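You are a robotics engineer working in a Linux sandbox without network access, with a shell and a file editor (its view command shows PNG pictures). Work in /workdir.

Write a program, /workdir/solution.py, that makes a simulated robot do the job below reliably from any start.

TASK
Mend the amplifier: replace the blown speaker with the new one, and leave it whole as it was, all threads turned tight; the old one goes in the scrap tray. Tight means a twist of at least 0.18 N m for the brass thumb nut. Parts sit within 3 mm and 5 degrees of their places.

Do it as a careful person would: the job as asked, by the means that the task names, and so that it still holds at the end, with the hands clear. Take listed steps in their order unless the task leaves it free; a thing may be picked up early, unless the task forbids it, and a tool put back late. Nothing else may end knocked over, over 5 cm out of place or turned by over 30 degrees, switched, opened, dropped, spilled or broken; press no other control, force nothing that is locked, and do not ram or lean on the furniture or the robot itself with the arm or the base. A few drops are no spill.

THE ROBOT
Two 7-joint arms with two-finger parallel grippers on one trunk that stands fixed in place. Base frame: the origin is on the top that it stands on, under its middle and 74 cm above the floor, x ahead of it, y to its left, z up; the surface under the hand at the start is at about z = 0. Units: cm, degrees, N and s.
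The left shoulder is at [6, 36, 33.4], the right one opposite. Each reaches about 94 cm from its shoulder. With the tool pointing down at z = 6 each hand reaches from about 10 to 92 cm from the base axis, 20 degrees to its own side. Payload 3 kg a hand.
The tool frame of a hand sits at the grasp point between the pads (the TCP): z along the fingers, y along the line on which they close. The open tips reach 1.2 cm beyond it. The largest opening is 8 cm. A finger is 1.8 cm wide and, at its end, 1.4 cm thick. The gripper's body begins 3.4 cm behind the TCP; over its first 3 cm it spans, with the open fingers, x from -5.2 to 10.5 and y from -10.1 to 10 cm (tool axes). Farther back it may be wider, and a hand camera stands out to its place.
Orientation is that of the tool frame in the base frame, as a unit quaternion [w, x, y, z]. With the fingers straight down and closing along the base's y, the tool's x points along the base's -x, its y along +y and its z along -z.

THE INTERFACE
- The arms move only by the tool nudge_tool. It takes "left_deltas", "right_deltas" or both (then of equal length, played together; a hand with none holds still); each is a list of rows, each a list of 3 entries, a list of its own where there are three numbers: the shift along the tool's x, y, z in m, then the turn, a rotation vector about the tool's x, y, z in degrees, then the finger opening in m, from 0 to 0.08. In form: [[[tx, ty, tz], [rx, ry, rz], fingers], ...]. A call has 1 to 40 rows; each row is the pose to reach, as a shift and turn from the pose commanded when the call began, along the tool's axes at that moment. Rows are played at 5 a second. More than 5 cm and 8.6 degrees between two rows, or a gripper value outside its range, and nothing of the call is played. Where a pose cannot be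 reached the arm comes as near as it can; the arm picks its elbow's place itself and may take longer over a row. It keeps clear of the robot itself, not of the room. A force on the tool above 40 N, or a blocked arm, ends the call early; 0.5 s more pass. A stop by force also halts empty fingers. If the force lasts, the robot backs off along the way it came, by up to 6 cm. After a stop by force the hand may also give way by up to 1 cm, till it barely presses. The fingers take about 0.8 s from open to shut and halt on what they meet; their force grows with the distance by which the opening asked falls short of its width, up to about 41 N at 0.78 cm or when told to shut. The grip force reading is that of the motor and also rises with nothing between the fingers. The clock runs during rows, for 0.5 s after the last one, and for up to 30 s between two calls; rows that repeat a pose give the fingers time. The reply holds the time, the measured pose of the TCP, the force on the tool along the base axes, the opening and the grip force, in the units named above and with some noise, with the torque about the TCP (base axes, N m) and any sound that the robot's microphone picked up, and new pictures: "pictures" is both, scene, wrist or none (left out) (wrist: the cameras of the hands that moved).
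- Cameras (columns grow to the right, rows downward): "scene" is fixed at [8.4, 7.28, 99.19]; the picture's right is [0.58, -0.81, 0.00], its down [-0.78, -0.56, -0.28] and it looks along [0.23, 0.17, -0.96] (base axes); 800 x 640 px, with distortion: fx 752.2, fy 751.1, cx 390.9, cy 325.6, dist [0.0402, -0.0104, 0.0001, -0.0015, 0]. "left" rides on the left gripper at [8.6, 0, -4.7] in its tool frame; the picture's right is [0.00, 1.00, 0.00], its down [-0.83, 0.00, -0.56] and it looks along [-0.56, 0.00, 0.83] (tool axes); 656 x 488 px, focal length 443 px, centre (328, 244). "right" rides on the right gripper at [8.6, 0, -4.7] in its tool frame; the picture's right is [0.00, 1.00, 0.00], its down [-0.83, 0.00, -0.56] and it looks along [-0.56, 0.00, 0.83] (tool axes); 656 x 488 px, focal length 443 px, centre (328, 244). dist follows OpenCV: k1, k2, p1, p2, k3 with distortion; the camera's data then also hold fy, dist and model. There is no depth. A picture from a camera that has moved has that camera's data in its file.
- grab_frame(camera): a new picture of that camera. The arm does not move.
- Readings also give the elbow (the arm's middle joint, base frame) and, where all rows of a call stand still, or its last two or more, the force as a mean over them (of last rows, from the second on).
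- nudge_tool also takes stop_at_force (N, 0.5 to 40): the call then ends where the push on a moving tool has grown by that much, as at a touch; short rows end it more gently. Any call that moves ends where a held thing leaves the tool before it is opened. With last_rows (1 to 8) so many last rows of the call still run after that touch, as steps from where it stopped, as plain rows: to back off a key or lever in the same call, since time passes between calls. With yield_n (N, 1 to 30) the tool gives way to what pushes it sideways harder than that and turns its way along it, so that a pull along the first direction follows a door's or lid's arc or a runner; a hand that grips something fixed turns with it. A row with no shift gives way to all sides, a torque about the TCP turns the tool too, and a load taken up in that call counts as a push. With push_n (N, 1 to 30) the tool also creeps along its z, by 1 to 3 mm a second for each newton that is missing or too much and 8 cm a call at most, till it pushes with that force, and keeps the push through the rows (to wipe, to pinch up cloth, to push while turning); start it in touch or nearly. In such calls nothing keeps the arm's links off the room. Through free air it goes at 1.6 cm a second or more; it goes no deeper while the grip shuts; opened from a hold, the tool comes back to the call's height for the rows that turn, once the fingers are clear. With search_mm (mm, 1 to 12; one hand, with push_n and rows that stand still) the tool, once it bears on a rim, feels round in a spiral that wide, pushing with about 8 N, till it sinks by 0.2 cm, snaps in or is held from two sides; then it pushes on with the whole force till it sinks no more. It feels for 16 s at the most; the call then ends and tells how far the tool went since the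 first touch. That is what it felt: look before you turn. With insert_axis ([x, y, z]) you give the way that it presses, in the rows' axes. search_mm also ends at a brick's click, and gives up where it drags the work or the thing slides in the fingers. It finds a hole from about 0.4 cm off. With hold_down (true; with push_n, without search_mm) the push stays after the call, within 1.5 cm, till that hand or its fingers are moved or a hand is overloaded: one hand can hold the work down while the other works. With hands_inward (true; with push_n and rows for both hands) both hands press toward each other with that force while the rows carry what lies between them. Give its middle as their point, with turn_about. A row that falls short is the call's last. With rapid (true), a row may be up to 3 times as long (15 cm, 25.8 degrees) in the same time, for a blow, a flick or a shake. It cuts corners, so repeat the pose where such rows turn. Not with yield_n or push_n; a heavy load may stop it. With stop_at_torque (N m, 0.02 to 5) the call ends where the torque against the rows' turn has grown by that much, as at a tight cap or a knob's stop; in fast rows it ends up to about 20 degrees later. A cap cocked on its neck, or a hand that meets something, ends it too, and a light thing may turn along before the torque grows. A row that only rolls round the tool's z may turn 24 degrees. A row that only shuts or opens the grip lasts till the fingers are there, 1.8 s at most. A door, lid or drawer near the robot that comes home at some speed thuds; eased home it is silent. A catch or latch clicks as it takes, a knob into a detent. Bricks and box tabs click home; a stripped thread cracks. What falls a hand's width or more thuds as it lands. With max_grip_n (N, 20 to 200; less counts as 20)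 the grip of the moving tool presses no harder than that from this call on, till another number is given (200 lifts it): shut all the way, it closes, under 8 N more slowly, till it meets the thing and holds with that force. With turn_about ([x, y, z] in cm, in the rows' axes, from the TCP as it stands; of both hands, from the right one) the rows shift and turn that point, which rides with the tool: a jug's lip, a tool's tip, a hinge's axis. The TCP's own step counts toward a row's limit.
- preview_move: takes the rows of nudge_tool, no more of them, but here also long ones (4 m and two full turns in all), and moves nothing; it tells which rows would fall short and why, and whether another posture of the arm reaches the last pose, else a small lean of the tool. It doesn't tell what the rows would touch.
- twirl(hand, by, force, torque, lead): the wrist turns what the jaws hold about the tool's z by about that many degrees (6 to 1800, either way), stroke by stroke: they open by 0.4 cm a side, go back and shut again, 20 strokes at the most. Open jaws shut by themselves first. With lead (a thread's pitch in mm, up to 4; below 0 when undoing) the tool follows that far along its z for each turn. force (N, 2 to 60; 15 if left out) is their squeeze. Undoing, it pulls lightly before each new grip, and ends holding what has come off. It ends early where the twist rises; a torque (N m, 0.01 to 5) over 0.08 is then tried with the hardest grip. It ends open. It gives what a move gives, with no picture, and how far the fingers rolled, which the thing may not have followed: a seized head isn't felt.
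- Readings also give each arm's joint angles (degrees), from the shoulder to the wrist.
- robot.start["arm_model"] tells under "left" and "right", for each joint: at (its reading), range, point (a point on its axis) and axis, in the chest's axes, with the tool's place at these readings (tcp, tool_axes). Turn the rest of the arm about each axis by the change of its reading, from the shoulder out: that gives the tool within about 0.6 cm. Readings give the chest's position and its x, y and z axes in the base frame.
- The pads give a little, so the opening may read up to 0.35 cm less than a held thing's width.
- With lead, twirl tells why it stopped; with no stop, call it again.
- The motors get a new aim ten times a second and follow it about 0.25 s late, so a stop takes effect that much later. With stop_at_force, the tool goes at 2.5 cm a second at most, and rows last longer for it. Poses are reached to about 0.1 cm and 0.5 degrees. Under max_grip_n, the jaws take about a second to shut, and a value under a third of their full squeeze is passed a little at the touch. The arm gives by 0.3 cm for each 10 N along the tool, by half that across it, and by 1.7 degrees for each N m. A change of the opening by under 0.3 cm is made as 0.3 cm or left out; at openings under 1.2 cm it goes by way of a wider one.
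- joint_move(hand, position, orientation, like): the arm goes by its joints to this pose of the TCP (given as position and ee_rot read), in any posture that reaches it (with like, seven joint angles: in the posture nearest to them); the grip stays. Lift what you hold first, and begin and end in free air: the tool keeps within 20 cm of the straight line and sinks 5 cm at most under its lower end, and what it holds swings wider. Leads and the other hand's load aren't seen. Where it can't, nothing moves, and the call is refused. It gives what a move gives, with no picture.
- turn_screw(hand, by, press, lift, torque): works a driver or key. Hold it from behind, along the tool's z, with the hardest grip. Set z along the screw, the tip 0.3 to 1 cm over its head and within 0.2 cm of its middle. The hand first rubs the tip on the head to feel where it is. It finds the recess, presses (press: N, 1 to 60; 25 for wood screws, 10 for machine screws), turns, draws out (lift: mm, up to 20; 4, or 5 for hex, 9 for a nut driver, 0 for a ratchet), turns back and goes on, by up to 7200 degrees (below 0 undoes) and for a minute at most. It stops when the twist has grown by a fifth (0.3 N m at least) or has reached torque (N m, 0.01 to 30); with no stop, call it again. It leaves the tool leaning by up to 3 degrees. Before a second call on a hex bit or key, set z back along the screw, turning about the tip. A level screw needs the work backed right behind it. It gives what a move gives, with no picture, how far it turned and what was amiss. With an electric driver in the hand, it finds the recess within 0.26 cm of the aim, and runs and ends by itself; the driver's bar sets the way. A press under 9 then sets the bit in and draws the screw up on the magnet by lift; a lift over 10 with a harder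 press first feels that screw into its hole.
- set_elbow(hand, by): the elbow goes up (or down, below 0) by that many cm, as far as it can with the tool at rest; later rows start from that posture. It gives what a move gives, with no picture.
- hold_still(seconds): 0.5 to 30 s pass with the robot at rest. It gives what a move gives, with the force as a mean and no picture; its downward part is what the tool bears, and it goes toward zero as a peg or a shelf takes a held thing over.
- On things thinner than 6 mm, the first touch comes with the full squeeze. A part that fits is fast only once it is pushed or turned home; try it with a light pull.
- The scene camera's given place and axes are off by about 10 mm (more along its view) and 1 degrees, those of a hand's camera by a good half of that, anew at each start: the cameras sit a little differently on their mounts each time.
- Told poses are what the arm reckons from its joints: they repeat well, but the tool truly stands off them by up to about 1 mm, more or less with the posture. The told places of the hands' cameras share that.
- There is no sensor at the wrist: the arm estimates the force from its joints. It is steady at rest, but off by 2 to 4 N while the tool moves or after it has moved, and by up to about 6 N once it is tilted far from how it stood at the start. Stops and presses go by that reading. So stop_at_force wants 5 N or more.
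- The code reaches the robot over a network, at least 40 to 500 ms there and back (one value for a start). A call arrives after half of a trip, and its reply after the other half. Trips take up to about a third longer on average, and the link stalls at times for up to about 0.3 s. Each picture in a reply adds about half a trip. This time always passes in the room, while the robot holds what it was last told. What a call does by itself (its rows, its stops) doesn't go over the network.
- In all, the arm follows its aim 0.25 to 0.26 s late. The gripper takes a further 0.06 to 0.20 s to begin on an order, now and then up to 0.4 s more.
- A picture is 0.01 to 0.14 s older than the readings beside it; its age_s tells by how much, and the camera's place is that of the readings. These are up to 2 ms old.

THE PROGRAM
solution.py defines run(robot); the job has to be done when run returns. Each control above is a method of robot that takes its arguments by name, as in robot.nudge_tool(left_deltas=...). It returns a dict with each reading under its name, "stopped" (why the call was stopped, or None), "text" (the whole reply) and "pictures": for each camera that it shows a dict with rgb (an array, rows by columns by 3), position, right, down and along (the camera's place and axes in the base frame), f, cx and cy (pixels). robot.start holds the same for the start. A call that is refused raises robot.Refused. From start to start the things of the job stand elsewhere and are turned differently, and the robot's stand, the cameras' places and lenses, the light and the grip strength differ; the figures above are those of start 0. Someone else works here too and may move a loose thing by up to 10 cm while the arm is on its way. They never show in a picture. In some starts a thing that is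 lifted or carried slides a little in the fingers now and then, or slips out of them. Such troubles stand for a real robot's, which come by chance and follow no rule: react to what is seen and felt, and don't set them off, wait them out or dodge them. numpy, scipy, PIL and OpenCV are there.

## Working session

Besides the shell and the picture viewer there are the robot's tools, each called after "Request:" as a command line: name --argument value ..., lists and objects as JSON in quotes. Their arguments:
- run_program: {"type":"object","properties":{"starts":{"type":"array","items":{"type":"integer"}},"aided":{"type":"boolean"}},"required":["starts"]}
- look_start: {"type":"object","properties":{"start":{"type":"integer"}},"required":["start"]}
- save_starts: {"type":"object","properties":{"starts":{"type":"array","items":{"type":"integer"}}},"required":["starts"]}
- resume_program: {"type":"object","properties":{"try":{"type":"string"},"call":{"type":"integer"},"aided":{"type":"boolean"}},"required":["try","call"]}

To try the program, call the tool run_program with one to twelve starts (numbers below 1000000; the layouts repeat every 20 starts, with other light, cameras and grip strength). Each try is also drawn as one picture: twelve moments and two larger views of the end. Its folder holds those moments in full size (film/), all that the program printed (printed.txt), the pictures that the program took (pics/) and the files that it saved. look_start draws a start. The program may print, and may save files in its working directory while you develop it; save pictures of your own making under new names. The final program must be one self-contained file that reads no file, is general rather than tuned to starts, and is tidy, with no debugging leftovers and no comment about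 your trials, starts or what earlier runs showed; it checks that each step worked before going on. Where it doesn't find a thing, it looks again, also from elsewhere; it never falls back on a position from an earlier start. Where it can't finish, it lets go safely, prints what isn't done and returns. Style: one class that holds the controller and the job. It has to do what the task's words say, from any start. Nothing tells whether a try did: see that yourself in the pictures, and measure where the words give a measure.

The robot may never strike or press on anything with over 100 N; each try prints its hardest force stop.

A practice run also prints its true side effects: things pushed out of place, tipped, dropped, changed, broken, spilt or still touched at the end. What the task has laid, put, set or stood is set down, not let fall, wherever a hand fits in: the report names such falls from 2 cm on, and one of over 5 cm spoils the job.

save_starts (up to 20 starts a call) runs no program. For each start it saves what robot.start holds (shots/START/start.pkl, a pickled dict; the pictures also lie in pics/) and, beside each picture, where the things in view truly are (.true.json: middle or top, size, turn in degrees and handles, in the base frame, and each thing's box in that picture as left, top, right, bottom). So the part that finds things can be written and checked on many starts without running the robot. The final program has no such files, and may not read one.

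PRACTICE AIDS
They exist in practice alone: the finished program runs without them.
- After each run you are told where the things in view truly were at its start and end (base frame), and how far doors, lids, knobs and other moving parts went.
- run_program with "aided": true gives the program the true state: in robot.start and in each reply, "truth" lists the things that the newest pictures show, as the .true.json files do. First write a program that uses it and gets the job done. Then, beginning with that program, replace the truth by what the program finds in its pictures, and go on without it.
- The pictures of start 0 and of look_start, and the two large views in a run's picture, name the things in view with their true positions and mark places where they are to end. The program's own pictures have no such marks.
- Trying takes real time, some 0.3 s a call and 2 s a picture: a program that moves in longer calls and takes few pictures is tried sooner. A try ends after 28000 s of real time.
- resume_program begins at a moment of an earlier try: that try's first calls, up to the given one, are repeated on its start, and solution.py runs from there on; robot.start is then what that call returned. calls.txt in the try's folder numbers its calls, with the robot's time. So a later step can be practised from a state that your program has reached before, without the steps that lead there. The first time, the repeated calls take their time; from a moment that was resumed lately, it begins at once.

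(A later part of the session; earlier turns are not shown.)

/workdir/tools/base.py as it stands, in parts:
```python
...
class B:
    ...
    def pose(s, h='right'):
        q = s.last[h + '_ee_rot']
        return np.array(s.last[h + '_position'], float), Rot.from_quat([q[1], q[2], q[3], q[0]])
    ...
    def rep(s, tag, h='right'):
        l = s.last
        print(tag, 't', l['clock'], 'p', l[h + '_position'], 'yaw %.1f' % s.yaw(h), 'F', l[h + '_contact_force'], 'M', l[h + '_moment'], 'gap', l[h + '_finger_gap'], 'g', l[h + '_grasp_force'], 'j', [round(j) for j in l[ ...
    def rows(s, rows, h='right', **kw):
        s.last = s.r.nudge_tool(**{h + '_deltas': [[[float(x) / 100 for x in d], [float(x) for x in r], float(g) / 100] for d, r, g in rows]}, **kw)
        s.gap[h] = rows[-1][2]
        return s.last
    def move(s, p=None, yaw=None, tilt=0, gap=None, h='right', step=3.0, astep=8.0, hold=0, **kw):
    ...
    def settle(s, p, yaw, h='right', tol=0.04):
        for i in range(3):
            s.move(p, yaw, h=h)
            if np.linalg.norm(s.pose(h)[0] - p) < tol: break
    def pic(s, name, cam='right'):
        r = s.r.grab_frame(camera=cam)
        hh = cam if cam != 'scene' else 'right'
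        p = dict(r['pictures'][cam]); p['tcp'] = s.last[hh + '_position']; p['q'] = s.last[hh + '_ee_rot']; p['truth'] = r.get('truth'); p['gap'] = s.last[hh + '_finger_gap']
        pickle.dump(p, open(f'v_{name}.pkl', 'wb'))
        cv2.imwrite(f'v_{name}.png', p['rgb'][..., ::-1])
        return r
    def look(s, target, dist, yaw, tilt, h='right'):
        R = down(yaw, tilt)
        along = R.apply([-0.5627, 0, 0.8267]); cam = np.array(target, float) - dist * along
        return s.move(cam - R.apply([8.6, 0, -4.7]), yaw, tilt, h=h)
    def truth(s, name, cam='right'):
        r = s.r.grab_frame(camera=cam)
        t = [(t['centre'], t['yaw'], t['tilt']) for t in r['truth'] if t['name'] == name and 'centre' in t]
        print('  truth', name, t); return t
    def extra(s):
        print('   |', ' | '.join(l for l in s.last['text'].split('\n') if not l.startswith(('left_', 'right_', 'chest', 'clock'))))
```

```bash
cd /workdir; cat tools/base.py > solution.py; cat >> solution.py <<'E'

def roll(b, a, g, dz=0, step=22, **kw):
    n = int(np.ceil(abs(a) / step))
    return [([0, 0, dz * k / n], [0, 0, a * k / n], g) for k in range(1, n + 1)]

def run(robot):
    b = B(robot); N = 'brass thumb nut'; Z = [0, 0, 0]
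    z = 9.92
    b.rows([(Z, Z, 3.4)] + roll(b, -92, 3.4))
    b.move([30, 25.8, z], 250)
    for i in range(14):
        b.rows([(Z, Z, 1.8)] + roll(b, 270, 1.8, 0.075, step=8.5 if i > 6 else 22), stop_at_torque=0.4); b.rep('tighten'); b.extra()
        b.truth(N)
        if b.last['stopped']: break
        z -= 0.075
        b.rows([(Z, Z, 3.4)] + roll(b, -270, 3.4))
        b.move([30, 25.8, z], 250)
    b.rows([(Z, Z, 3.4)]); b.rep('open'); b.truth(N)
    b.move([30, 25.8, z], 120)
    b.rows([(Z, Z, 0)]); b.rep('shut'); b.truth(N)
    for i in range(8):
        b.rows([(Z, [0, 0, -4], 0)]); b.rep('back'); b.truth(N)
    for i in range(30):
        b.rows([(Z, [0, 0, 3], 0)]); b.rep('step'); b.truth(N)
        if 'sound' in b.last['text'] or 'crack' in b.last['text']: b.extra()
E
```

```text
(no output)
```

Request:
resume_program --try "005_start1" --call 78 --aided true

```text
start 1: the program ran to its end; ended at 220 s after 113 calls; force stops 0; side effects: sp nut0 is still touched; picture: runs/006_start1/film.png
truly, at the start (base frame, cm): new speaker middle [26.7, 39.3, 3.4], turned 155.0 degrees; clamp bar middle [30.0, 19.0, 7.6], turned -90.0 degrees; brass thumb nut middle [30.0, 25.8, 8.6], turned -90.0 degrees; brass thumb nut middle [30.0, 12.2, 8.6], turned -90.0 degrees; blown speaker middle [30.4, 19.0, 4.6], turned -90.0 degrees; scrap tray top [37.0, -3.2, 1.3], turned -90.0 degrees; speaker change leaflet middle [60.9, 12.7, 13.3], turned -88.0 degrees; practice amplifier cabinet middle [32.7, 19.0, 4.9], turned -90.0 degrees; amplifier work board middle [32.0, 19.0, 0.5], turned -90.0 degrees; blue pedal lead middle [31.4, 65.3, 0.4]; scrap tray middle [37.0, -3.2, 2.0], turned -90.0 degrees; drum pad set power switch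 middle [80.6, -22.0, 9.0], turned to -0.0 degrees (shut 0.0, open 36.0)
truly, at the end (base frame, cm): new speaker middle [26.7, 39.3, 3.4], turned 155.0 degrees; clamp bar middle [30.0, 19.0, 7.6], turned -90.0 degrees; brass thumb nut middle [30.0, 25.8, 8.6], turned 167.0 degrees; brass thumb nut middle [30.0, 12.2, 8.6], turned -90.0 degrees; blown speaker middle [30.4, 19.0, 4.6], turned -90.0 degrees; practice amplifier cabinet middle [32.7, 19.0, 4.9], turned -90.0 degrees; amplifier work board middle [32.0, 19.0, 0.5], turned -90.0 degrees; scrap tray middle [37.0, -3.2, 2.0], turned -90.0 degrees; speaker change leaflet middle [60.9, 12.7, 13.3], turned -88.0 degrees; blue pedal lead middle [31.4, 65.3, 0.4]; blue patch plug middle [20.5, 63.2, 0.7], turned -90.0 degrees
truly, parts that move: drum pad set power switch turns from 0 (shut) to 36 (open) degrees: -0 at the start, -0 to -0 on the way, -0 at the end
ep t 210.4 p [30.01, 25.81, 9.39] yaw 92.8 F [-0.5, 1.6, 1.3] M [-0.13, 0.06, 0.39] gap 2.42 g 36.3 j [41, 43, 32, 99, -30, 46, -6] stop 
  truth brass thumb nut [([30.0, 25.8, 8.6], 167.0, 0), ([30.0, 12.2, 8.6], -90.0, 0)]
step t 211.3 p [30.01, 25.81, 9.39] yaw 89.8 F [-1.2, 1.0, 0.5] M [-0.1, 0.01, 0.36] gap 2.46 g 36.0 j [41, 43, 31, 99, -29, 46, -4] stop 
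  truth brass thumb nut [([30.0, 25.8, 8.6], 167.0, 0), ([30.0, 12.2, 8.6], -90.0, 0)]
step t 212.3 p [30.01, 25.83, 9.39] yaw 86.6 F [1.0, 1.2, 0.7] M [-0.02, 0.15, 0.35] gap 2.48 g 35.7 j [42, 43, 30, 99, -29, 46, -1] stop 
  truth brass thumb nut [([30.0, 25.8, 8.6], 167.0, 0), ([30.0, 12.2, 8.6], -90.0, 0)]
step t 213.3 p [30.01, 25.82, 9.39] yaw 83.4 F [-0.8, 1.0, 1.8] M [-0.06, 0.13, 0.32] gap 2.5 g 35.9 j [42, 43, 30, 100, -28, 46, 2] stop 
  truth brass thumb nut [([30.0, 25.8, 8.6], 167.0, 0), ([30.0, 12.2, 8.6], -90.0, 0)]
step t 214.3 p [30.01, 25.81, 9.39] yaw 80.7 F [-1.2, 1.3, 1.7] M [-0.1, -0.14, 0.36] gap 2.51 g 35.5 j [43, 42, 29, 100, -28, 46, 5] stop 
  truth brass thumb nut [([30.0, 25.8, 8.6], 167.0, 0), ([30.0, 12.2, 8.6], -90.0, 0)]
step t 215.3 p [30.01, 25.83, 9.39] yaw 77.2 F [0.6, 0.8, 0.5] M [-0.07, -0.17, 0.3] gap 2.53 g 36.0 j [43, 42, 29, 100, -27, 45, 8] stop 
  truth brass thumb nut [([30.0, 25.8, 8.6], 167.0, 0), ([30.0, 12.2, 8.6], -90.0, 0)]
step t 216.2 p [30.01, 25.84, 9.39] yaw 74.5 F [-0.5, 1.1, 1.4] M [-0.11, -0.21, 0.28] gap 2.51 g 35.6 j [44, 42, 28, 100, -26, 45, 10] stop 
  truth brass thumb nut [([30.0, 25.8, 8.6], 167.0, 0), ([30.0, 12.2, 8.6], -90.0, 0)]
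step t 217.2 p [30.01, 25.83, 9.39] yaw 71.2 F [-1.3, 0.7, 1.1] M [-0.04, -0.05, 0.15] gap 2.51 g 35.8 j [44, 42, 28, 100, -26, 45, 13] stop 
  truth brass thumb nut [([30.0, 25.8, 8.6], 167.0, 0), ([30.0, 12.2, 8.6], -90.0, 0)]
step t 218.2 p [30.02, 25.83, 9.38] yaw 68.2 F [-1.4, 1.7, 1.1] M [-0.21, -0.13, 0.08] gap 2.5 g 36.0 j [44, 42, 27, 100, -25, 45, 16] stop 
  truth brass thumb nut [([30.0, 25.8, 8.6], 167.0, 0), ([30.0, 12.2, 8.6], -90.0, 0)]
step t 219.2 p [30.02, 25.84, 9.38] yaw 64.9 F [0.2, 1.8, 0.9] M [-0.31, -0.11, -0.02] gap 2.46 g 36.2 j [45, 42, 26, 100, -25, 45, 19] stop 
  truth brass thumb nut [([30.0, 25.8, 8.6], 167.0, 0), ([30.0, 12.2, 8.6], -90.0, 0)]
step t 220.2 p [30.02, 25.84, 9.38] yaw 62.0 F [-1.5, 2.2, 1.1] M [-0.34, -0.28, -0.1] gap 2.43 g 35.9 j [46, 41, 26, 100, -24, 45, 21] stop 
  truth brass thumb nut [([30.0, 25.8, 8.6], 167.0, 0), ([30.0, 12.2, 8.6], -90.0, 0)]
```

```bash
cd /workdir; cat $(ls -d runs/* | tail -1)/printed.txt | sed -e 's/, (\[[0-9.]*, 12.*$//' -e 's/ j \[[^]]*\]//' -e 's/ truth brass thumb nut//' | awk '/^ \[/{printf "%s",$0; next} {printf "\n%s",$0}' | cut -c1-220
```

```text
tighten t 115.8 p [30.0, 25.79, 9.8] yaw -20.6 F [-1.0, 1.7, 0.2] M [-0.09, -0.14, 0.13] gap 2.35 g 35.2 stop 
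   | right joints allow a turn about the tool's z of: [40.0, -330.0]
  [([30.0, 25.8, 9.1], -178.0, 0)
tighten t 125.4 p [30.01, 25.81, 9.79] yaw -20.1 F [-0.9, 2.4, 0.2] M [-0.22, -0.18, -0.16] gap 2.35 g 35.9 stop 
   | right joints allow a turn about the tool's z of: [40.0, -330.0]
  [([30.0, 25.8, 9.0], -88.0, 0)
tighten t 133.6 p [30.05, 25.78, 9.71] yaw -20.7 F [-0.8, 1.3, 0.1] M [0.05, 0.16, -0.1] gap 2.35 g 35.3 stop 
   | right joints allow a turn about the tool's z of: [40.0, -330.0]
  [([30.0, 25.8, 9.0], 2.0, 0)
tighten t 142.0 p [30.05, 25.79, 9.62] yaw -20.6 F [-2.0, 1.9, 0.7] M [-0.24, 0.03, 0.0] gap 2.35 g 35.1 stop 
   | right joints allow a turn about the tool's z of: [40.0, -330.0]
  [([30.0, 25.8, 8.9], 92.0, 0)
tighten t 151.6 p [30.01, 25.79, 9.48] yaw -20.3 F [-1.2, 1.4, -0.2] M [-0.15, -0.1, 0.04] gap 2.35 g 35.2 stop 
   | right joints allow a turn about the tool's z of: [40.0, -330.0]
  [([30.0, 25.8, 8.8], -178.0, 0)
tighten t 159.7 p [30.0, 25.8, 9.56] yaw -20.8 F [-1.2, -0.2, 0.6] M [0.02, -0.11, -0.16] gap 2.35 g 35.0 stop 
   | right joints allow a turn about the tool's z of: [40.0, -330.0]
  [([30.0, 25.8, 8.7], -88.0, 0)
tighten t 168.1 p [30.02, 25.8, 9.33] yaw -20.5 F [-2.7, 0.7, 0.5] M [-0.01, -0.24, -0.03] gap 2.35 g 35.2 stop 
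   | right joints allow a turn about the tool's z of: [40.0, -330.0]
  [([30.0, 25.8, 8.7], 2.0, 0)
tighten t 178.5 p [30.04, 25.81, 9.35] yaw 57.8 F [-1.3, 1.3, 0.6] M [-0.02, -0.06, -0.29] gap 2.37 g 36.1 stop stopped in row 25 (right hand): the torque grew by the amount asked; t
   | right joints allow a turn about the tool's z of: [120.0, -250.0] | stopped in row 25 (right hand): the torque grew by the amount asked; the commanded pose is now the measured one
  [([30.0, 25.8, 8.6], 170.0, 0)
open t 179.7 p [30.03, 25.81, 9.33] yaw 58.4 F [-0.8, 1.2, 0.1] M [-0.06, -0.06, -0.03] gap 3.34 g 0.0 stop 
  [([30.0, 25.8, 8.6], 170.0, 0)
shut t 183.1 p [30.01, 25.81, 9.41] yaw 120.1 F [0.3, 1.7, 1.7] M [-0.33, 0.06, 0.13] gap 2.51 g 35.8 stop 
  [([30.0, 25.8, 8.6], 170.0, 0)
back t 184.1 p [30.02, 25.8, 9.41] yaw 123.5 F [-1.0, 0.7, 1.8] M [-0.25, -0.03, -0.28] gap 2.53 g 36.1 stop 
  [([30.0, 25.8, 8.6], 170.0, 0)
back t 185.0 p [30.01, 25.8, 9.41] yaw 127.7 F [-1.1, -0.2, 1.0] M [-0.12, -0.14, -0.11] gap 2.51 g 35.6 stop 
  [([30.0, 25.8, 8.6], 170.0, 0)
back t 186.0 p [29.99, 25.82, 9.41] yaw 131.8 F [-0.4, 0.5, 0.5] M [-0.21, -0.09, -0.15] gap 2.5 g 35.9 stop 
  [([30.0, 25.8, 8.6], 170.0, 0)
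back t 186.9 p [30.01, 25.8, 9.41] yaw 136.0 F [-1.0, 0.6, -0.1] M [-0.12, -0.1, -0.21] gap 2.46 g 35.7 stop 
  [([30.0, 25.8, 8.6], 170.0, 0)
back t 187.9 p [30.01, 25.8, 9.41] yaw 139.8 F [0.0, 0.3, 0.9] M [-0.05, -0.14, -0.15] gap 2.43 g 35.8 stop 
  [([30.0, 25.8, 8.6], 170.0, 0)
back t 188.9 p [29.99, 25.82, 9.41] yaw 144.3 F [0.5, 1.3, 0.9] M [-0.13, -0.03, -0.09] gap 2.38 g 35.9 stop 
  [([30.0, 25.8, 8.6], 170.0, 0)
back t 189.9 p [30.02, 25.8, 9.41] yaw 147.5 F [0.0, 0.6, 0.7] M [-0.14, 0.01, -0.4] gap 2.35 g 36.6 stop 
  [([30.0, 25.8, 8.6], 170.0, 0)
back t 190.8 p [30.03, 25.8, 9.41] yaw 151.0 F [-0.6, 2.7, -0.3] M [-0.11, -0.02, -0.54] gap 2.35 g 35.7 stop 
  [([30.0, 25.8, 8.6], 172.0, 0)
step t 191.9 p [30.0, 25.81, 9.41] yaw 149.6 F [-0.4, 1.9, 0.0] M [-0.27, -0.06, 0.22] gap 2.35 g 36.6 stop 
  [([30.0, 25.8, 8.6], 172.0, 0)
step t 192.9 p [29.99, 25.82, 9.41] yaw 146.8 F [0.1, 2.5, 0.2] M [-0.39, -0.03, 0.36] gap 2.35 g 35.9 stop 
  [([30.0, 25.8, 8.6], 171.0, 0)
step t 193.9 p [29.98, 25.83, 9.41] yaw 144.1 F [-0.7, 1.3, 0.6] M [-0.27, 0.02, 0.35] gap 2.37 g 35.8 stop 
  [([30.0, 25.8, 8.6], 169.0, 0)
step t 194.8 p [29.99, 25.82, 9.41] yaw 140.8 F [-1.6, 1.5, 0.7] M [-0.3, -0.13, 0.24] gap 2.38 g 36.4 stop 
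  [([30.0, 25.8, 8.6], 169.0, 0)
step t 195.8 p [29.99, 25.83, 9.41] yaw 137.8 F [0.1, 2.4, 0.3] M [-0.21, -0.12, 0.18] gap 2.43 g 36.2 stop 
  [([30.0, 25.8, 8.6], 168.0, 0)
step t 196.8 p [29.97, 25.85, 9.41] yaw 134.9 F [-0.1, 4.9, -0.3] M [-0.15, -0.1, 0.15] gap 2.46 g 36.2 stop 
  [([30.0, 25.8, 8.6], 168.0, 0)
step t 197.8 p [30.01, 25.8, 9.41] yaw 131.5 F [-0.6, 2.2, 0.6] M [-0.15, -0.14, 0.02] gap 2.5 g 35.9 stop 
  [([30.0, 25.8, 8.6], 168.0, 0)
step t 198.7 p [30.02, 25.79, 9.41] yaw 128.6 F [0.0, 0.8, 0.7] M [-0.17, -0.04, 0.1] gap 2.51 g 36.2 stop 
  [([30.0, 25.8, 8.6], 168.0, 0)
step t 199.7 p [30.02, 25.79, 9.41] yaw 125.2 F [-0.6, 1.2, 0.6] M [-0.13, -0.15, 0.15] gap 2.53 g 36.1 stop 
  [([30.0, 25.8, 8.6], 168.0, 0)
step t 200.7 p [30.01, 25.81, 9.4] yaw 122.4 F [-1.1, 2.5, 0.7] M [-0.34, -0.11, 0.13] gap 2.53 g 36.1 stop 
  [([30.0, 25.8, 8.6], 168.0, 0)
step t 201.6 p [30.01, 25.8, 9.4] yaw 119.1 F [-1.3, 2.2, 0.5] M [-0.08, -0.29, 0.0] gap 2.51 g 35.8 stop 
  [([30.0, 25.8, 8.6], 168.0, 0)
step t 202.6 p [30.01, 25.8, 9.4] yaw 116.1 F [0.8, 2.5, 0.4] M [-0.33, 0.14, 0.06] gap 2.5 g 36.7 stop 
  [([30.0, 25.8, 8.6], 168.0, 0)
step t 203.6 p [30.01, 25.8, 9.4] yaw 113.3 F [-1.1, 1.4, 0.4] M [-0.22, -0.15, 0.08] gap 2.48 g 36.2 stop 
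  [([30.0, 25.8, 8.6], 168.0, 0)
step t 204.5 p [30.01, 25.8, 9.4] yaw 110.2 F [-1.2, 2.5, 0.6] M [-0.15, -0.2, -0.08] gap 2.45 g 35.4 stop 
  [([30.0, 25.8, 8.6], 168.0, 0)
step t 205.5 p [30.01, 25.81, 9.4] yaw 106.8 F [-0.4, 1.6, 0.7] M [-0.1, -0.04, -0.17] gap 2.42 g 36.1 stop 
  [([30.0, 25.8, 8.6], 168.0, 0)
step t 206.5 p [30.01, 25.81, 9.4] yaw 103.8 F [-0.3, 1.8, 0.0] M [-0.26, -0.03, -0.23] gap 2.37 g 36.3 stop 
  [([30.0, 25.8, 8.6], 168.0, 0)
step t 207.5 p [30.01, 25.81, 9.39] yaw 101.3 F [-0.2, 0.3, 0.1] M [-0.01, 0.04, 0.09] gap 2.35 g 36.0 stop 
  [([30.0, 25.8, 8.6], 168.0, 0)
step t 208.4 p [30.01, 25.81, 9.39] yaw 99.0 F [-1.7, 0.4, 0.3] M [-0.08, -0.08, 0.38] gap 2.35 g 36.4 stop 
  [([30.0, 25.8, 8.6], 168.0, 0)
step t 209.4 p [30.01, 25.82, 9.39] yaw 95.9 F [-0.2, 2.1, 0.3] M [-0.2, 0.02, 0.5] gap 2.38 g 36.0 stop 
  [([30.0, 25.8, 8.6], 168.0, 0)
step t 210.4 p [30.01, 25.81, 9.39] yaw 92.8 F [-0.5, 1.6, 1.3] M [-0.13, 0.06, 0.39] gap 2.42 g 36.3 stop 
  [([30.0, 25.8, 8.6], 167.0, 0)
step t 211.3 p [30.01, 25.81, 9.39] yaw 89.8 F [-1.2, 1.0, 0.5] M [-0.1, 0.01, 0.36] gap 2.46 g 36.0 stop 
  [([30.0, 25.8, 8.6], 167.0, 0)
step t 212.3 p [30.01, 25.83, 9.39] yaw 86.6 F [1.0, 1.2, 0.7] M [-0.02, 0.15, 0.35] gap 2.48 g 35.7 stop 
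  [([30.0, 25.8, 8.6], 167.0, 0)
step t 213.3 p [30.01, 25.82, 9.39] yaw 83.4 F [-0.8, 1.0, 1.8] M [-0.06, 0.13, 0.32] gap 2.5 g 35.9 stop 
  [([30.0, 25.8, 8.6], 167.0, 0)
step t 214.3 p [30.01, 25.81, 9.39] yaw 80.7 F [-1.2, 1.3, 1.7] M [-0.1, -0.14, 0.36] gap 2.51 g 35.5 stop 
  [([30.0, 25.8, 8.6], 167.0, 0)
step t 215.3 p [30.01, 25.83, 9.39] yaw 77.2 F [0.6, 0.8, 0.5] M [-0.07, -0.17, 0.3] gap 2.53 g 36.0 stop 
  [([30.0, 25.8, 8.6], 167.0, 0)
step t 216.2 p [30.01, 25.84, 9.39] yaw 74.5 F [-0.5, 1.1, 1.4] M [-0.11, -0.21, 0.28] gap 2.51 g 35.6 stop 
  [([30.0, 25.8, 8.6], 167.0, 0)
step t 217.2 p [30.01, 25.83, 9.39] yaw 71.2 F [-1.3, 0.7, 1.1] M [-0.04, -0.05, 0.15] gap 2.51 g 35.8 stop 
  [([30.0, 25.8, 8.6], 167.0, 0)
step t 218.2 p [30.02, 25.83, 9.38] yaw 68.2 F [-1.4, 1.7, 1.1] M [-0.21, -0.13, 0.08] gap 2.5 g 36.0 stop 
  [([30.0, 25.8, 8.6], 167.0, 0)
step t 219.2 p [30.02, 25.84, 9.38] yaw 64.9 F [0.2, 1.8, 0.9] M [-0.31, -0.11, -0.02] gap 2.46 g 36.2 stop 
  [([30.0, 25.8, 8.6], 167.0, 0)
step t 220.2 p [30.02, 25.84, 9.38] yaw 62.0 F [-1.5, 2.2, 1.1] M [-0.34, -0.28, -0.1] gap 2.43 g 35.9 stop 
  [([30.0, 25.8, 8.6], 167.0, 0)
```

```bash
cd /workdir; cat > tools/aided1.py <<'E'

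Z = [0, 0, 0]; N = 'brass thumb nut'
def roll(a, g, dz=0, step=22):
    n = int(np.ceil(abs(a) / step))
    return [([0, 0, dz * k / n], [0, 0, a * k / n], g) for k in range(1, n + 1)]

def tr(b, name, near=None, cam='scene'):
    r = b.r.grab_frame(camera=cam)
    t = [t for t in r['truth'] if t['name'] == name and 'centre' in t]
    if near is not None: t.sort(key=lambda t: np.linalg.norm(np.array(t['centre'][:2]) - near[:2]))
    print('  truth', name, [(u['centre'], u['yaw'], u['tilt']) for u in t[:1]])
    return t[0] if t else None

def undo(b, x, y, tag):
    b.move([x, y, 14], -20, gap=3.4); b.pic(tag + '_above')
    z = 9.4
    b.settle([x, y, z], -20); b.pic(tag + '_at')
    for i in range(14):
        b.rows([(Z, Z, 1.8)] + roll(-270, 1.8, -0.075)); z0 = b.pose()[0][2]
        b.rows([([0, 0, -0.3], Z, 1.8)] * 2)
        if b.pose()[0][2] - z0 > 0.18: break
        z += 0.075
        b.rows([([0, 0, 0.3], Z, 1.8), ([0, 0, 0.3], Z, 3.4)] + [([0, 0, 0.3], r, g) for d, r, g in roll(270, 3.4)])
        b.move([x, y, z], -20)
    b.rep('off %d' % i); b.pic(tag + '_off')
    b.move([x, y, 12]); b.move([x, y, 12], 90); b.pic(tag + '_held'); tr(b, N, np.array([x, y]), 'right')

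def run(robot):
    b = B(robot)
    p, R = b.pose('right')
    b.move([p[0], p[1], 38]); 
    b.move([30, 62, 36], h='left')
    b.move([40, -25, 38]); b.pic('scene0', 'scene')
    b.look([32, 19, 1], 48, 0, 34); b.rep('over'); b.pic('r_over')
    b.look([32, 19, 9], 26, 0, 34); b.rep('c0'); b.pic('r_c0')
    b.look([32, 19, 9], 26, 0, 0); b.rep('c1'); b.pic('r_c1')
    b.look([32, 19, 9], 28, 90, 10); b.rep('c2'); b.pic('r_c2')
    b.look([32, 19, 9], 26, 180, 20); b.rep('c3'); b.pic('r_c3')
    b.look([32, 19, 9], 28, 250, 10); b.rep('c4'); b.pic('r_c4')
    park = [(20, -8), (20, 2)]
    for k, y in enumerate((12.2, 25.8)):
        undo(b, 30, y, 'n%d' % k)
        b.move([*park[k], 12], 90); tr(b, N, np.array(park[k]), 'right')
        b.move([*park[k], 3.2], 90)
        b.move([*park[k], 2.0], 90, step=0.2, stop_at_force=6); b.rep('nut down')
        b.rows([(Z, Z, 3.6)]); b.move([*park[k], 7], 90); b.pic('n%d_park' % k); tr(b, N, np.array(park[k]), 'right')
        b.move([*park[k], 14], 90)
    b.look([30, 19, 8], 22, 0, 34); b.pic('bar_top')
    b.move([30, 19, 14], 90, gap=3.6); b.pic('bar_above')
    b.settle([30, 19, 8.45], 90); b.rows([(Z, Z, 1.0)]); b.rep('bar grip'); b.pic('bar_grip')
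    b.move([30, 19, 12], 90, step=0.5, stop_at_force=10); b.rep('bar up'); b.pic('bar_held'); tr(b, 'clamp bar', cam='right')
    b.move([25, -3, 12], 90); b.move([25, -3, 3.2], 90); tr(b, 'clamp bar', cam='right')
    b.move([25, -3, 1.9], 90, step=0.2, stop_at_force=6); b.rep('bar down')
    b.rows([(Z, Z, 3.4)]); b.move([25, -3, 14], 90); b.pic('bar_park'); tr(b, 'clamp bar', cam='right')
    b.look([24, -3, 1], 25, 0, 20); b.pic('park_top')
    b.look([30, 19, 8], 22, 0, 34); b.pic('old_top')
    b.move([30, 19, 14], 90, gap=7); b.pic('old_above')
    b.move([30, 19, 6.6], 90, stop_at_force=8); b.rows([(Z, Z, 0)]); b.rep('old grip'); b.pic('old_grip')
    b.move([30, 19, 15.5], 90, step=1, stop_at_force=15); b.rep('old up'); b.pic('old_held'); tr(b, 'blown speaker', cam='right')
    b.move([37, -3.2, 15.5], 90); b.move([37, -3.2, 7], 90); tr(b, 'blown speaker', cam='right')
    b.move([37, -3.2, 5], 90, step=0.2, stop_at_force=6); b.rep('old down')
    b.rows([(Z, Z, 7)]); b.move([37, -3.2, 16], 90); b.pic('old_tray'); tr(b, 'blown speaker', cam='right')
    b.look([30, 19, 6], 22, 0, 34); b.pic('empty_top')
    b.look([30, 19, 6], 20, 0, 0); b.pic('empty_obl')
    b.look([30, 19, 6], 20, 90, 0); b.pic('empty_obl90')
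    b.look([30, 19, 6], 20, 180, 0); b.pic('empty_obl180')
    b.move([35, -20, 30], 0); b.pic('scene1', 'scene')
E
cat tools/base.py tools/aided1.py > solution.py
```

```text
(no output)
```

Request:
run_program --starts '[2,13]' --aided true

```text
start 2: the program ran to its end; ended at 326 s after 173 calls; force stops 0; side effects: none; picture: runs/007_start2/film.png
truly, at the start (base frame, cm): new speaker middle [33.7, 50.0, 3.4], turned -79.0 degrees; clamp bar middle [30.0, 19.0, 7.6], turned -90.0 degrees; brass thumb nut middle [30.0, 25.8, 8.6], turned -90.0 degrees; brass thumb nut middle [30.0, 12.2, 8.6], turned -90.0 degrees; blown speaker middle [30.4, 19.0, 4.6], turned -90.0 degrees; scrap tray top [37.0, -3.2, 1.3], turned -90.0 degrees; speaker change leaflet middle [60.4, 19.5, 13.3], turned -90.0 degrees; blue pedal lead middle [31.4, 65.3, 0.4]; scrap tray middle [37.0, -3.2, 2.0], turned -90.0 degrees; blue patch plug middle [20.5, 63.2, 0.7], turned -90.0 degrees; red pedal lead middle [31.4, 73.7, 0.4]; practice amplifier cabinet middle [32.6, 19.0, 4.9], turned -90.0 degrees; amplifier work board middle [32.0, 19.0, 0.5], turned -90.0 degrees; drum pad set volume knob middle [81.1, -7.0, 8.4], turned to 0.0 degrees (shut 0.0, open 270.0)
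truly, at the end (base frame, cm): new speaker middle [33.7, 50.0, 3.4], turned -79.0 degrees; clamp bar middle [25.0, -3.0, 1.4], turned -90.0 degrees; brass thumb nut middle [19.9, 2.1, 1.5], turned 22.0 degrees; brass thumb nut middle [20.0, -8.0, 1.5], turned 22.0 degrees; blown speaker middle [37.4, -3.2, 3.8], turned -90.0 degrees; scrap tray top [37.0, -3.2, 1.3], turned -90.0 degrees; yellow pedal lead middle [31.4, -27.3, 0.4]; yellow patch plug middle [20.5, -25.2, 0.7], turned -90.0 degrees; scrap tray middle [37.0, -3.2, 2.0], turned -90.0 degrees; green pedal lead middle [31.4, -35.7, 0.4]; blue pedal lead middle [31.4, 65.3, 0.4]; blue patch plug middle [20.5, 63.2, 0.7], turned -90.0 degrees; blue patch plug middle [20.5, 67.4, 0.7], turned -90.0 degrees; red pedal lead middle [31.4, 73.7, 0.4]
truly, parts that move: drum pad set volume knob turns from 0 (shut) to 270 (open) degrees: 0 at the start, 0 to 0 on the way, 0 at the end
9.7 F [1.0, -0.2, 0.0] M [0.07, 0.05, -0.1] gap 8.01 g 0.1 j [36, 17, 31, 109, -10, 46, -178] stop 
off 8 t 122.8 p [29.95, 12.15, 10.37] yaw 250.5 F [-1.2, -0.4, -0.5] M [0.12, -0.13, -0.1] gap 2.34 g 41.5 j [17, 29, 45, 128, -35, 36, -163] stop 
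  truth brass thumb nut [([29.9, 12.3, 11.3], 23.0, 1)]
  truth brass thumb nut [([19.9, -7.9, 11.2], 22.0, 0)]
nut down t 135.8 p [20.0, -8.01, 2.24] yaw 90.0 F [-1.2, -5.9, 16.3] M [0.02, 0.03, -0.07] gap 2.34 g 41.1 j [58, 16, -4, 166, -33, -2, -2] stop stopped in row 7 (right hand): the force on the tool changed by as muc
  truth brass thumb nut [([20.0, -8.0, 1.5], 22.0, 0)]
off 8 t 236.9 p [30.01, 25.8, 10.33] yaw 250.5 F [1.4, 0.8, -0.5] M [-0.2, 0.19, -0.13] gap 2.34 g 40.9 j [19, 61, 62, 96, -60, 62, -150] stop 
  truth brass thumb nut [([29.9, 25.9, 11.2], 23.0, 1)]
  truth brass thumb nut [([19.9, 2.0, 11.2], 23.0, 0)]
nut down t 249.7 p [19.98, 2.04, 2.33] yaw 89.8 F [-0.6, 0.2, 1.2] M [-0.02, 0.06, 0.07] gap 2.34 g 41.1 j [26, 27, 32, 148, -57, 17, 22] stop stopped in row 6 (right hand): the force on the tool changed by as muc
  truth brass thumb nut [([19.9, 2.1, 1.5], 22.0, 0)]
bar grip t 265.3 p [30.06, 18.98, 8.51] yaw 90.0 F [-0.2, -0.4, -0.1] M [0.01, 0.01, -0.03] gap 2.13 g 42.2 j [-70, -42, 135, 113, 44, 43, -51] stop 
bar up t 267.7 p [29.99, 19.03, 11.94] yaw 90.0 F [-1.4, 0.4, -0.9] M [-0.08, -0.14, -0.09] gap 2.13 g 42.0 j [-67, -39, 131, 114, 41, 46, -50] stop 
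  truth clamp bar [([29.9, 19.0, 11.0], -90.0, 0)]
  truth clamp bar [([25.1, -3.0, 2.3], -90.0, 0)]
bar down t 274.5 p [24.99, -2.99, 2.28] yaw 89.9 F [-1.7, -0.6, 2.9] M [0.09, -0.02, 0.04] gap 2.13 g 42.3 j [-70, -27, 143, 150, 65, 17, -77] stop stopped in row 7 (right hand): the force on the tool changed by as muc
  truth clamp bar [([25.0, -3.0, 1.4], -90.0, 0)]
old grip t 293.1 p [29.97, 18.94, 6.55] yaw 89.8 F [1.3, -1.0, -0.4] M [0.19, 0.12, -0.02] gap 5.4 g 41.8 j [-71, -44, 136, 113, 46, 42, -53] stop 
old up t 297.7 p [29.98, 18.99, 15.51] yaw 89.8 F [0.1, -0.3, -3.4] M [0.06, 0.08, 0.06] gap 5.4 g 41.7 j [-65, -35, 128, 114, 37, 49, -48] stop 
  truth blown speaker [([30.3, 19.0, 13.6], -90.0, 0)]
  truth blown speaker [([37.4, -3.1, 5.1], -90.0, 0)]
old down t 304.8 p [37.0, -3.22, 5.72] yaw 90.2 F [-0.5, 1.7, -2.1] M [-0.17, -0.02, -0.02] gap 5.4 g 42.0 j [-81, -28, 135, 142, 49, 26, -78] stop stopped in row 9 (right hand): the force on the tool changed by as muc
  truth blown speaker [([37.4, -3.2, 3.8], -90.0, 0)]

start 13: the program ran to its end; ended at 324 s after 173 calls; force stops 1, the hardest at 40 N; side effects: none; picture: runs/007_start13/film.png
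truly, at the start (base frame, cm): new speaker middle [25.7, 40.1, 3.4], turned 144.0 degrees; clamp bar middle [30.0, 19.0, 7.6], turned -90.0 degrees; brass thumb nut middle [30.0, 25.8, 8.6], turned -90.0 degrees; brass thumb nut middle [30.0, 12.2, 8.6], turned -90.0 degrees; blown speaker middle [30.4, 19.0, 4.6], turned -90.0 degrees; scrap tray top [37.0, -3.2, 1.3], turned -90.0 degrees; speaker change leaflet middle [60.2, 22.0, 13.3], turned -91.0 degrees; blue pedal lead middle [31.4, 65.3, 0.4]; scrap tray middle [37.0, -3.2, 2.0], turned -90.0 degrees; practice amplifier cabinet middle [32.6, 19.0, 4.9], turned -90.0 degrees; red pedal lead middle [31.4, 73.7, 0.4]; amplifier work board middle [32.0, 19.0, 0.5], turned -90.0 degrees; drum pad set volume knob middle [81.1, -7.0, 8.4], turned to 0.0 degrees (shut 0.0, open 270.0)
truly, at the end (base frame, cm): new speaker middle [25.7, 40.1, 3.4], turned 144.0 degrees; clamp bar middle [24.9, -3.1, 1.4], turned -90.0 degrees; brass thumb nut middle [19.9, 2.0, 1.5], turned 23.0 degrees; brass thumb nut middle [19.9, -8.1, 1.5], turned 23.0 degrees; blown speaker middle [37.4, -3.2, 3.8], turned -90.0 degrees; scrap tray top [37.0, -3.2, 1.3], turned -90.0 degrees; yellow pedal lead middle [31.4, -27.3, 0.4]; yellow patch plug middle [20.5, -25.2, 0.7], turned -90.0 degrees; scrap tray middle [37.0, -3.2, 2.0], turned -90.0 degrees; yellow patch plug middle [20.5, -29.4, 0.7], turned -90.0 degrees; green pedal lead middle [31.4, -35.7, 0.4]; blue pedal lead middle [31.4, 65.3, 0.4]; blue patch plug middle [20.5, 63.2, 0.7], turned -90.0 degrees; blue patch plug middle [20.5, 67.4, 0.7], turned -90.0 degrees; red pedal lead middle [31.4, 73.7, 0.4]
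truly, parts that move: drum pad set volume knob turns from 0 (shut) to 270 (open) degrees: 0 at the start, 0 to 0 on the way, 0 at the end
] yaw 249.8 F [0.1, -0.5, 1.3] M [0.02, -0.12, -0.2] gap 8.0 g 0.1 j [36, 17, 31, 109, -10, 47, -178] stop 
off 8 t 120.3 p [29.99, 12.2, 10.37] yaw 250.5 F [-0.5, 0.2, -0.6] M [0.06, -0.13, -0.12] gap 2.36 g 34.0 j [17, 29, 45, 128, -36, 36, -162] stop 
  truth brass thumb nut [([29.9, 12.1, 11.3], 23.0, 1)]
  truth brass thumb nut [([19.9, -8.1, 11.2], 23.0, 0)]
nut down t 134.0 p [20.04, -7.99, 2.24] yaw 90.2 F [-1.5, -5.1, 16.2] M [-0.11, 0.11, -0.06] gap 2.36 g 33.0 j [61, 16, -5, 166, -27, -2, -6] stop stopped in row 7 (right hand): the force on the tool changed by as muc
  truth brass thumb nut [([19.9, -8.1, 1.5], 23.0, 0)]
off 8 t 230.1 p [30.01, 25.8, 10.34] yaw 250.2 F [-0.2, -0.2, -1.2] M [-0.01, 0.1, -0.02] gap 2.36 g 33.4 j [20, 59, 60, 97, -58, 61, -150] stop 
  truth brass thumb nut [([29.9, 25.9, 11.1], 23.0, 1)]
  truth brass thumb nut [([19.7, 2.1, 11.1], 23.0, 1)]
nut down t 243.6 p [20.03, 2.06, 2.38] yaw 89.8 F [-0.4, -0.3, 0.1] M [-0.01, 0.07, 0.02] gap 2.36 g 33.8 j [29, 26, 30, 148, -53, 16, 19] stop stopped in row 7 (right hand): the force on the tool changed by as muc
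  truth brass thumb nut [([19.9, 2.0, 1.5], 23.0, 0)]
bar grip t 260.1 p [29.96, 19.04, 8.44] yaw 89.8 F [-1.2, 0.6, 1.0] M [0.02, -0.16, -0.16] gap 2.14 g 43.7 j [22, 43, 46, 113, -45, 44, 5] stop 
bar up t 262.8 p [30.05, 18.97, 12.03] yaw 90.4 F [0.0, -0.1, -1.1] M [-0.11, 0.16, -0.01] gap 2.14 g 43.1 j [19, 39, 50, 114, -41, 46, 2] stop 
  truth clamp bar [([29.9, 18.9, 11.1], -90.0, 0)]
  truth clamp bar [([24.9, -3.1, 2.3], -90.0, 0)]
bar down t 270.0 p [24.98, -2.98, 2.31] yaw 90.3 F [-0.7, -0.3, -0.1] M [0.0, 0.06, 0.02] gap 2.14 g 42.8 j [12, 26, 35, 151, -63, 17, 16] stop stopped in row 7 (right hand): the force on the tool changed by as muc
  truth clamp bar [([24.9, -3.1, 1.4], -90.0, 0)]
old grip t 289.6 p [29.91, 18.95, 6.56] yaw 89.8 F [0.3, 0.6, 0.5] M [-0.17, -0.07, 0.0] gap 5.39 g 42.9 j [-75, -42, 141, 113, 40, 40, -49] stop 
old up t 294.4 p [30.01, 19.05, 15.49] yaw 89.8 F [-1.2, -0.3, -3.7] M [-0.08, 0.04, -0.02] gap 5.39 g 42.6 j [-69, -32, 133, 115, 32, 47, -44] stop 
  truth blown speaker [([30.3, 19.0, 13.5], -90.0, 0)]
  truth blown speaker [([37.4, -3.2, 5.0], -90.0, 0)]
old down t 301.5 p [37.03, -3.18, 5.77] yaw 89.8 F [-0.2, 0.1, -2.8] M [-0.11, 0.2, 0.01] gap 5.39 g 42.7 j [-84, -26, 138, 143, 45, 24, -76] stop stopped in row 8 (right hand): the force on the tool changed by as muc
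  truth blown speaker [([37.4, -3.2, 3.8], -90.0, 0)]
```

```bash
cd /workdir; for r in $(ls -d runs/* | tail -2); do echo $r; cut -c1-200 $r/printed.txt; done
```

```text
runs/007_start13
over t 9.8 p [36.28, 19.08, 40.07] yaw 0.1 F [0.0, -0.4, 1.9] M [0.1, -0.22, -0.03] gap 8.0 g 0.0 j [43, 28, 12, 72, 22, 101, 56] stop 
c0 t 11.9 p [36.39, 18.99, 26.32] yaw 0.1 F [0.0, 0.8, 0.9] M [0.02, 0.08, 0.05] gap 8.0 g 0.0 j [46, 30, 9, 86, 22, 85, 48] stop 
c1 t 14.1 p [25.93, 18.95, 25.84] yaw -0.0 F [-0.1, -0.4, 0.7] M [0.13, 0.19, 0.01] gap 8.0 g 0.1 j [61, 11, 9, 116, -2, 53, 71] stop 
c2 t 17.6 p [32.1, 15.22, 28.35] yaw 90.0 F [-0.8, 0.6, -0.3] M [-0.17, -0.02, -0.09] gap 8.0 g 0.0 j [50, 13, 15, 108, -8, 70, -21] stop 
c3 t 21.1 p [31.87, 19.02, 26.92] yaw 180.0 F [-0.7, 0.1, 0.4] M [-0.09, 0.04, -0.12] gap 8.0 g 0.1 j [47, 12, 22, 116, -32, 50, -91] stop 
c4 t 24.1 p [33.34, 22.59, 28.34] yaw 249.8 F [0.1, -0.5, 1.3] M [0.02, -0.12, -0.2] gap 8.0 g 0.1 j [36, 17, 31, 109, -10, 47, -178] stop 
off 8 t 120.3 p [29.99, 12.2, 10.37] yaw 250.5 F [-0.5, 0.2, -0.6] M [0.06, -0.13, -0.12] gap 2.36 g 34.0 j [17, 29, 45, 128, -36, 36, -162] stop 
  truth brass thumb nut [([29.9, 12.1, 11.3], 23.0, 1)]
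  truth brass thumb nut [([19.9, -8.1, 11.2], 23.0, 0)]
nut down t 134.0 p [20.04, -7.99, 2.24] yaw 90.2 F [-1.5, -5.1, 16.2] M [-0.11, 0.11, -0.06] gap 2.36 g 33.0 j [61, 16, -5, 166, -27, -2, -6] stop stopped in row 7 (right hand): the force on the tool 
  truth brass thumb nut [([19.9, -8.1, 1.5], 23.0, 0)]
off 8 t 230.1 p [30.01, 25.8, 10.34] yaw 250.2 F [-0.2, -0.2, -1.2] M [-0.01, 0.1, -0.02] gap 2.36 g 33.4 j [20, 59, 60, 97, -58, 61, -150] stop 
  truth brass thumb nut [([29.9, 25.9, 11.1], 23.0, 1)]
  truth brass thumb nut [([19.7, 2.1, 11.1], 23.0, 1)]
nut down t 243.6 p [20.03, 2.06, 2.38] yaw 89.8 F [-0.4, -0.3, 0.1] M [-0.01, 0.07, 0.02] gap 2.36 g 33.8 j [29, 26, 30, 148, -53, 16, 19] stop stopped in row 7 (right hand): the force on the tool cha
  truth brass thumb nut [([19.9, 2.0, 1.5], 23.0, 0)]
bar grip t 260.1 p [29.96, 19.04, 8.44] yaw 89.8 F [-1.2, 0.6, 1.0] M [0.02, -0.16, -0.16] gap 2.14 g 43.7 j [22, 43, 46, 113, -45, 44, 5] stop 
bar up t 262.8 p [30.05, 18.97, 12.03] yaw 90.4 F [0.0, -0.1, -1.1] M [-0.11, 0.16, -0.01] gap 2.14 g 43.1 j [19, 39, 50, 114, -41, 46, 2] stop 
  truth clamp bar [([29.9, 18.9, 11.1], -90.0, 0)]
  truth clamp bar [([24.9, -3.1, 2.3], -90.0, 0)]
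bar down t 270.0 p [24.98, -2.98, 2.31] yaw 90.3 F [-0.7, -0.3, -0.1] M [0.0, 0.06, 0.02] gap 2.14 g 42.8 j [12, 26, 35, 151, -63, 17, 16] stop stopped in row 7 (right hand): the force on the tool cha
  truth clamp bar [([24.9, -3.1, 1.4], -90.0, 0)]
old grip t 289.6 p [29.91, 18.95, 6.56] yaw 89.8 F [0.3, 0.6, 0.5] M [-0.17, -0.07, 0.0] gap 5.39 g 42.9 j [-75, -42, 141, 113, 40, 40, -49] stop 
old up t 294.4 p [30.01, 19.05, 15.49] yaw 89.8 F [-1.2, -0.3, -3.7] M [-0.08, 0.04, -0.02] gap 5.39 g 42.6 j [-69, -32, 133, 115, 32, 47, -44] stop 
  truth blown speaker [([30.3, 19.0, 13.5], -90.0, 0)]
  truth blown speaker [([37.4, -3.2, 5.0], -90.0, 0)]
old down t 301.5 p [37.03, -3.18, 5.77] yaw 89.8 F [-0.2, 0.1, -2.8] M [-0.11, 0.2, 0.01] gap 5.39 g 42.7 j [-84, -26, 138, 143, 45, 24, -76] stop stopped in row 8 (right hand): the force on the tool 
  truth blown speaker [([37.4, -3.2, 3.8], -90.0, 0)]
runs/007_start2
over t 9.5 p [36.32, 18.94, 40.15] yaw -0.1 F [2.7, 0.6, -1.9] M [-0.05, 0.53, 0.01] gap 8.01 g 0.1 j [43, 27, 12, 72, 22, 101, 56] stop 
c0 t 11.5 p [36.43, 19.01, 26.35] yaw -0.0 F [1.0, 0.7, -1.6] M [-0.2, 0.28, 0.07] gap 8.01 g 0.0 j [46, 30, 9, 86, 23, 85, 48] stop 
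c1 t 13.6 p [25.9, 19.02, 25.75] yaw -0.2 F [0.5, 0.9, 0.1] M [0.04, -0.05, -0.04] gap 8.01 g 0.0 j [62, 11, 9, 116, -2, 53, 72] stop 
c2 t 16.9 p [32.09, 15.16, 28.49] yaw 90.7 F [-0.1, -0.1, -0.6] M [0.02, 0.08, 0.03] gap 8.01 g 0.1 j [51, 12, 14, 108, -8, 69, -22] stop 
c3 t 20.4 p [31.96, 19.04, 26.78] yaw 179.8 F [-0.4, 0.5, 0.2] M [-0.08, -0.12, -0.11] gap 8.01 g 0.0 j [48, 12, 22, 116, -31, 50, -91] stop 
c4 t 23.1 p [33.33, 22.57, 28.38] yaw 249.7 F [1.0, -0.2, 0.0] M [0.07, 0.05, -0.1] gap 8.01 g 0.1 j [36, 17, 31, 109, -10, 46, -178] stop 
off 8 t 122.8 p [29.95, 12.15, 10.37] yaw 250.5 F [-1.2, -0.4, -0.5] M [0.12, -0.13, -0.1] gap 2.34 g 41.5 j [17, 29, 45, 128, -35, 36, -163] stop 
  truth brass thumb nut [([29.9, 12.3, 11.3], 23.0, 1)]
  truth brass thumb nut [([19.9, -7.9, 11.2], 22.0, 0)]
nut down t 135.8 p [20.0, -8.01, 2.24] yaw 90.0 F [-1.2, -5.9, 16.3] M [0.02, 0.03, -0.07] gap 2.34 g 41.1 j [58, 16, -4, 166, -33, -2, -2] stop stopped in row 7 (right hand): the force on the tool ch
  truth brass thumb nut [([20.0, -8.0, 1.5], 22.0, 0)]
off 8 t 236.9 p [30.01, 25.8, 10.33] yaw 250.5 F [1.4, 0.8, -0.5] M [-0.2, 0.19, -0.13] gap 2.34 g 40.9 j [19, 61, 62, 96, -60, 62, -150] stop 
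  truth brass thumb nut [([29.9, 25.9, 11.2], 23.0, 1)]
  truth brass thumb nut [([19.9, 2.0, 11.2], 23.0, 0)]
nut down t 249.7 p [19.98, 2.04, 2.33] yaw 89.8 F [-0.6, 0.2, 1.2] M [-0.02, 0.06, 0.07] gap 2.34 g 41.1 j [26, 27, 32, 148, -57, 17, 22] stop stopped in row 6 (right hand): the force on the tool chan
  truth brass thumb nut [([19.9, 2.1, 1.5], 22.0, 0)]
bar grip t 265.3 p [30.06, 18.98, 8.51] yaw 90.0 F [-0.2, -0.4, -0.1] M [0.01, 0.01, -0.03] gap 2.13 g 42.2 j [-70, -42, 135, 113, 44, 43, -51] stop 
bar up t 267.7 p [29.99, 19.03, 11.94] yaw 90.0 F [-1.4, 0.4, -0.9] M [-0.08, -0.14, -0.09] gap 2.13 g 42.0 j [-67, -39, 131, 114, 41, 46, -50] stop 
  truth clamp bar [([29.9, 19.0, 11.0], -90.0, 0)]
  truth clamp bar [([25.1, -3.0, 2.3], -90.0, 0)]
bar down t 274.5 p [24.99, -2.99, 2.28] yaw 89.9 F [-1.7, -0.6, 2.9] M [0.09, -0.02, 0.04] gap 2.13 g 42.3 j [-70, -27, 143, 150, 65, 17, -77] stop stopped in row 7 (right hand): the force on the tool
  truth clamp bar [([25.0, -3.0, 1.4], -90.0, 0)]
old grip t 293.1 p [29.97, 18.94, 6.55] yaw 89.8 F [1.3, -1.0, -0.4] M [0.19, 0.12, -0.02] gap 5.4 g 41.8 j [-71, -44, 136, 113, 46, 42, -53] stop 
old up t 297.7 p [29.98, 18.99, 15.51] yaw 89.8 F [0.1, -0.3, -3.4] M [0.06, 0.08, 0.06] gap 5.4 g 41.7 j [-65, -35, 128, 114, 37, 49, -48] stop 
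  truth blown speaker [([30.3, 19.0, 13.6], -90.0, 0)]
  truth blown speaker [([37.4, -3.1, 5.1], -90.0, 0)]
old down t 304.8 p [37.0, -3.22, 5.72] yaw 90.2 F [-0.5, 1.7, -2.1] M [-0.17, -0.02, -0.02] gap 5.4 g 42.0 j [-81, -28, 135, 142, 49, 26, -78] stop stopped in row 9 (right hand): the force on the tool
  truth blown speaker [([37.4, -3.2, 3.8], -90.0, 0)]
```

```bash
cd /workdir; sed -n '125,173p' runs/007_start13/calls.txt | tr '\n' ';'; ls runs/007_start13/film
```

```text
125 251.7 s grab_frame;126 255.2 s nudge_tool;127 255.5 s grab_frame;128 257.1 s nudge_tool;129 258.0 s nudge_tool;130 258.9 s nudge_tool;131 260.1 s nudge_tool;132 260.3 s grab_frame;133 262.8 s nudge_tool;134 263.1 s grab_frame;135 263.5 s grab_frame;136 265.9 s nudge_tool;137 267.5 s nudge_tool;138 267.8 s grab_frame;139 270.0 s nudge_tool;140 271.1 s nudge_tool;141 273.1 s nudge_tool;142 273.4 s grab_frame;143 273.8 s grab_frame;144 277.0 s nudge_tool;145 277.3 s grab_frame;146 280.0 s nudge_tool;147 280.2 s grab_frame;148 283.7 s nudge_tool;149 283.9 s grab_frame;150 287.8 s nudge_tool;151 289.6 s nudge_tool;152 289.9 s grab_frame;153 294.4 s nudge_tool;154 294.6 s grab_frame;155 295.0 s grab_frame;156 297.5 s nudge_tool;157 298.8 s nudge_tool;158 299.1 s grab_frame;159 301.5 s nudge_tool;160 302.7 s nudge_tool;161 304.2 s nudge_tool;162 304.5 s grab_frame;163 304.8 s grab_frame;164 308.3 s nudge_tool;165 308.5 s grab_frame;166 310.8 s nudge_tool;167 311.0 s grab_frame;168 314.3 s nudge_tool;169 314.5 s grab_frame;170 317.8 s nudge_tool;171 318.1 s grab_frame;172 323.7 s nudge_tool;173 323.9 s grab_frame;00_0s.png
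01_12s.png
02_40s.png
03_60s.png
04_84s.png
05_104s.png
06_134s.png
07_159s.png
08_199s.png
09_236s.png
10_295s.png
11_324s.png
```

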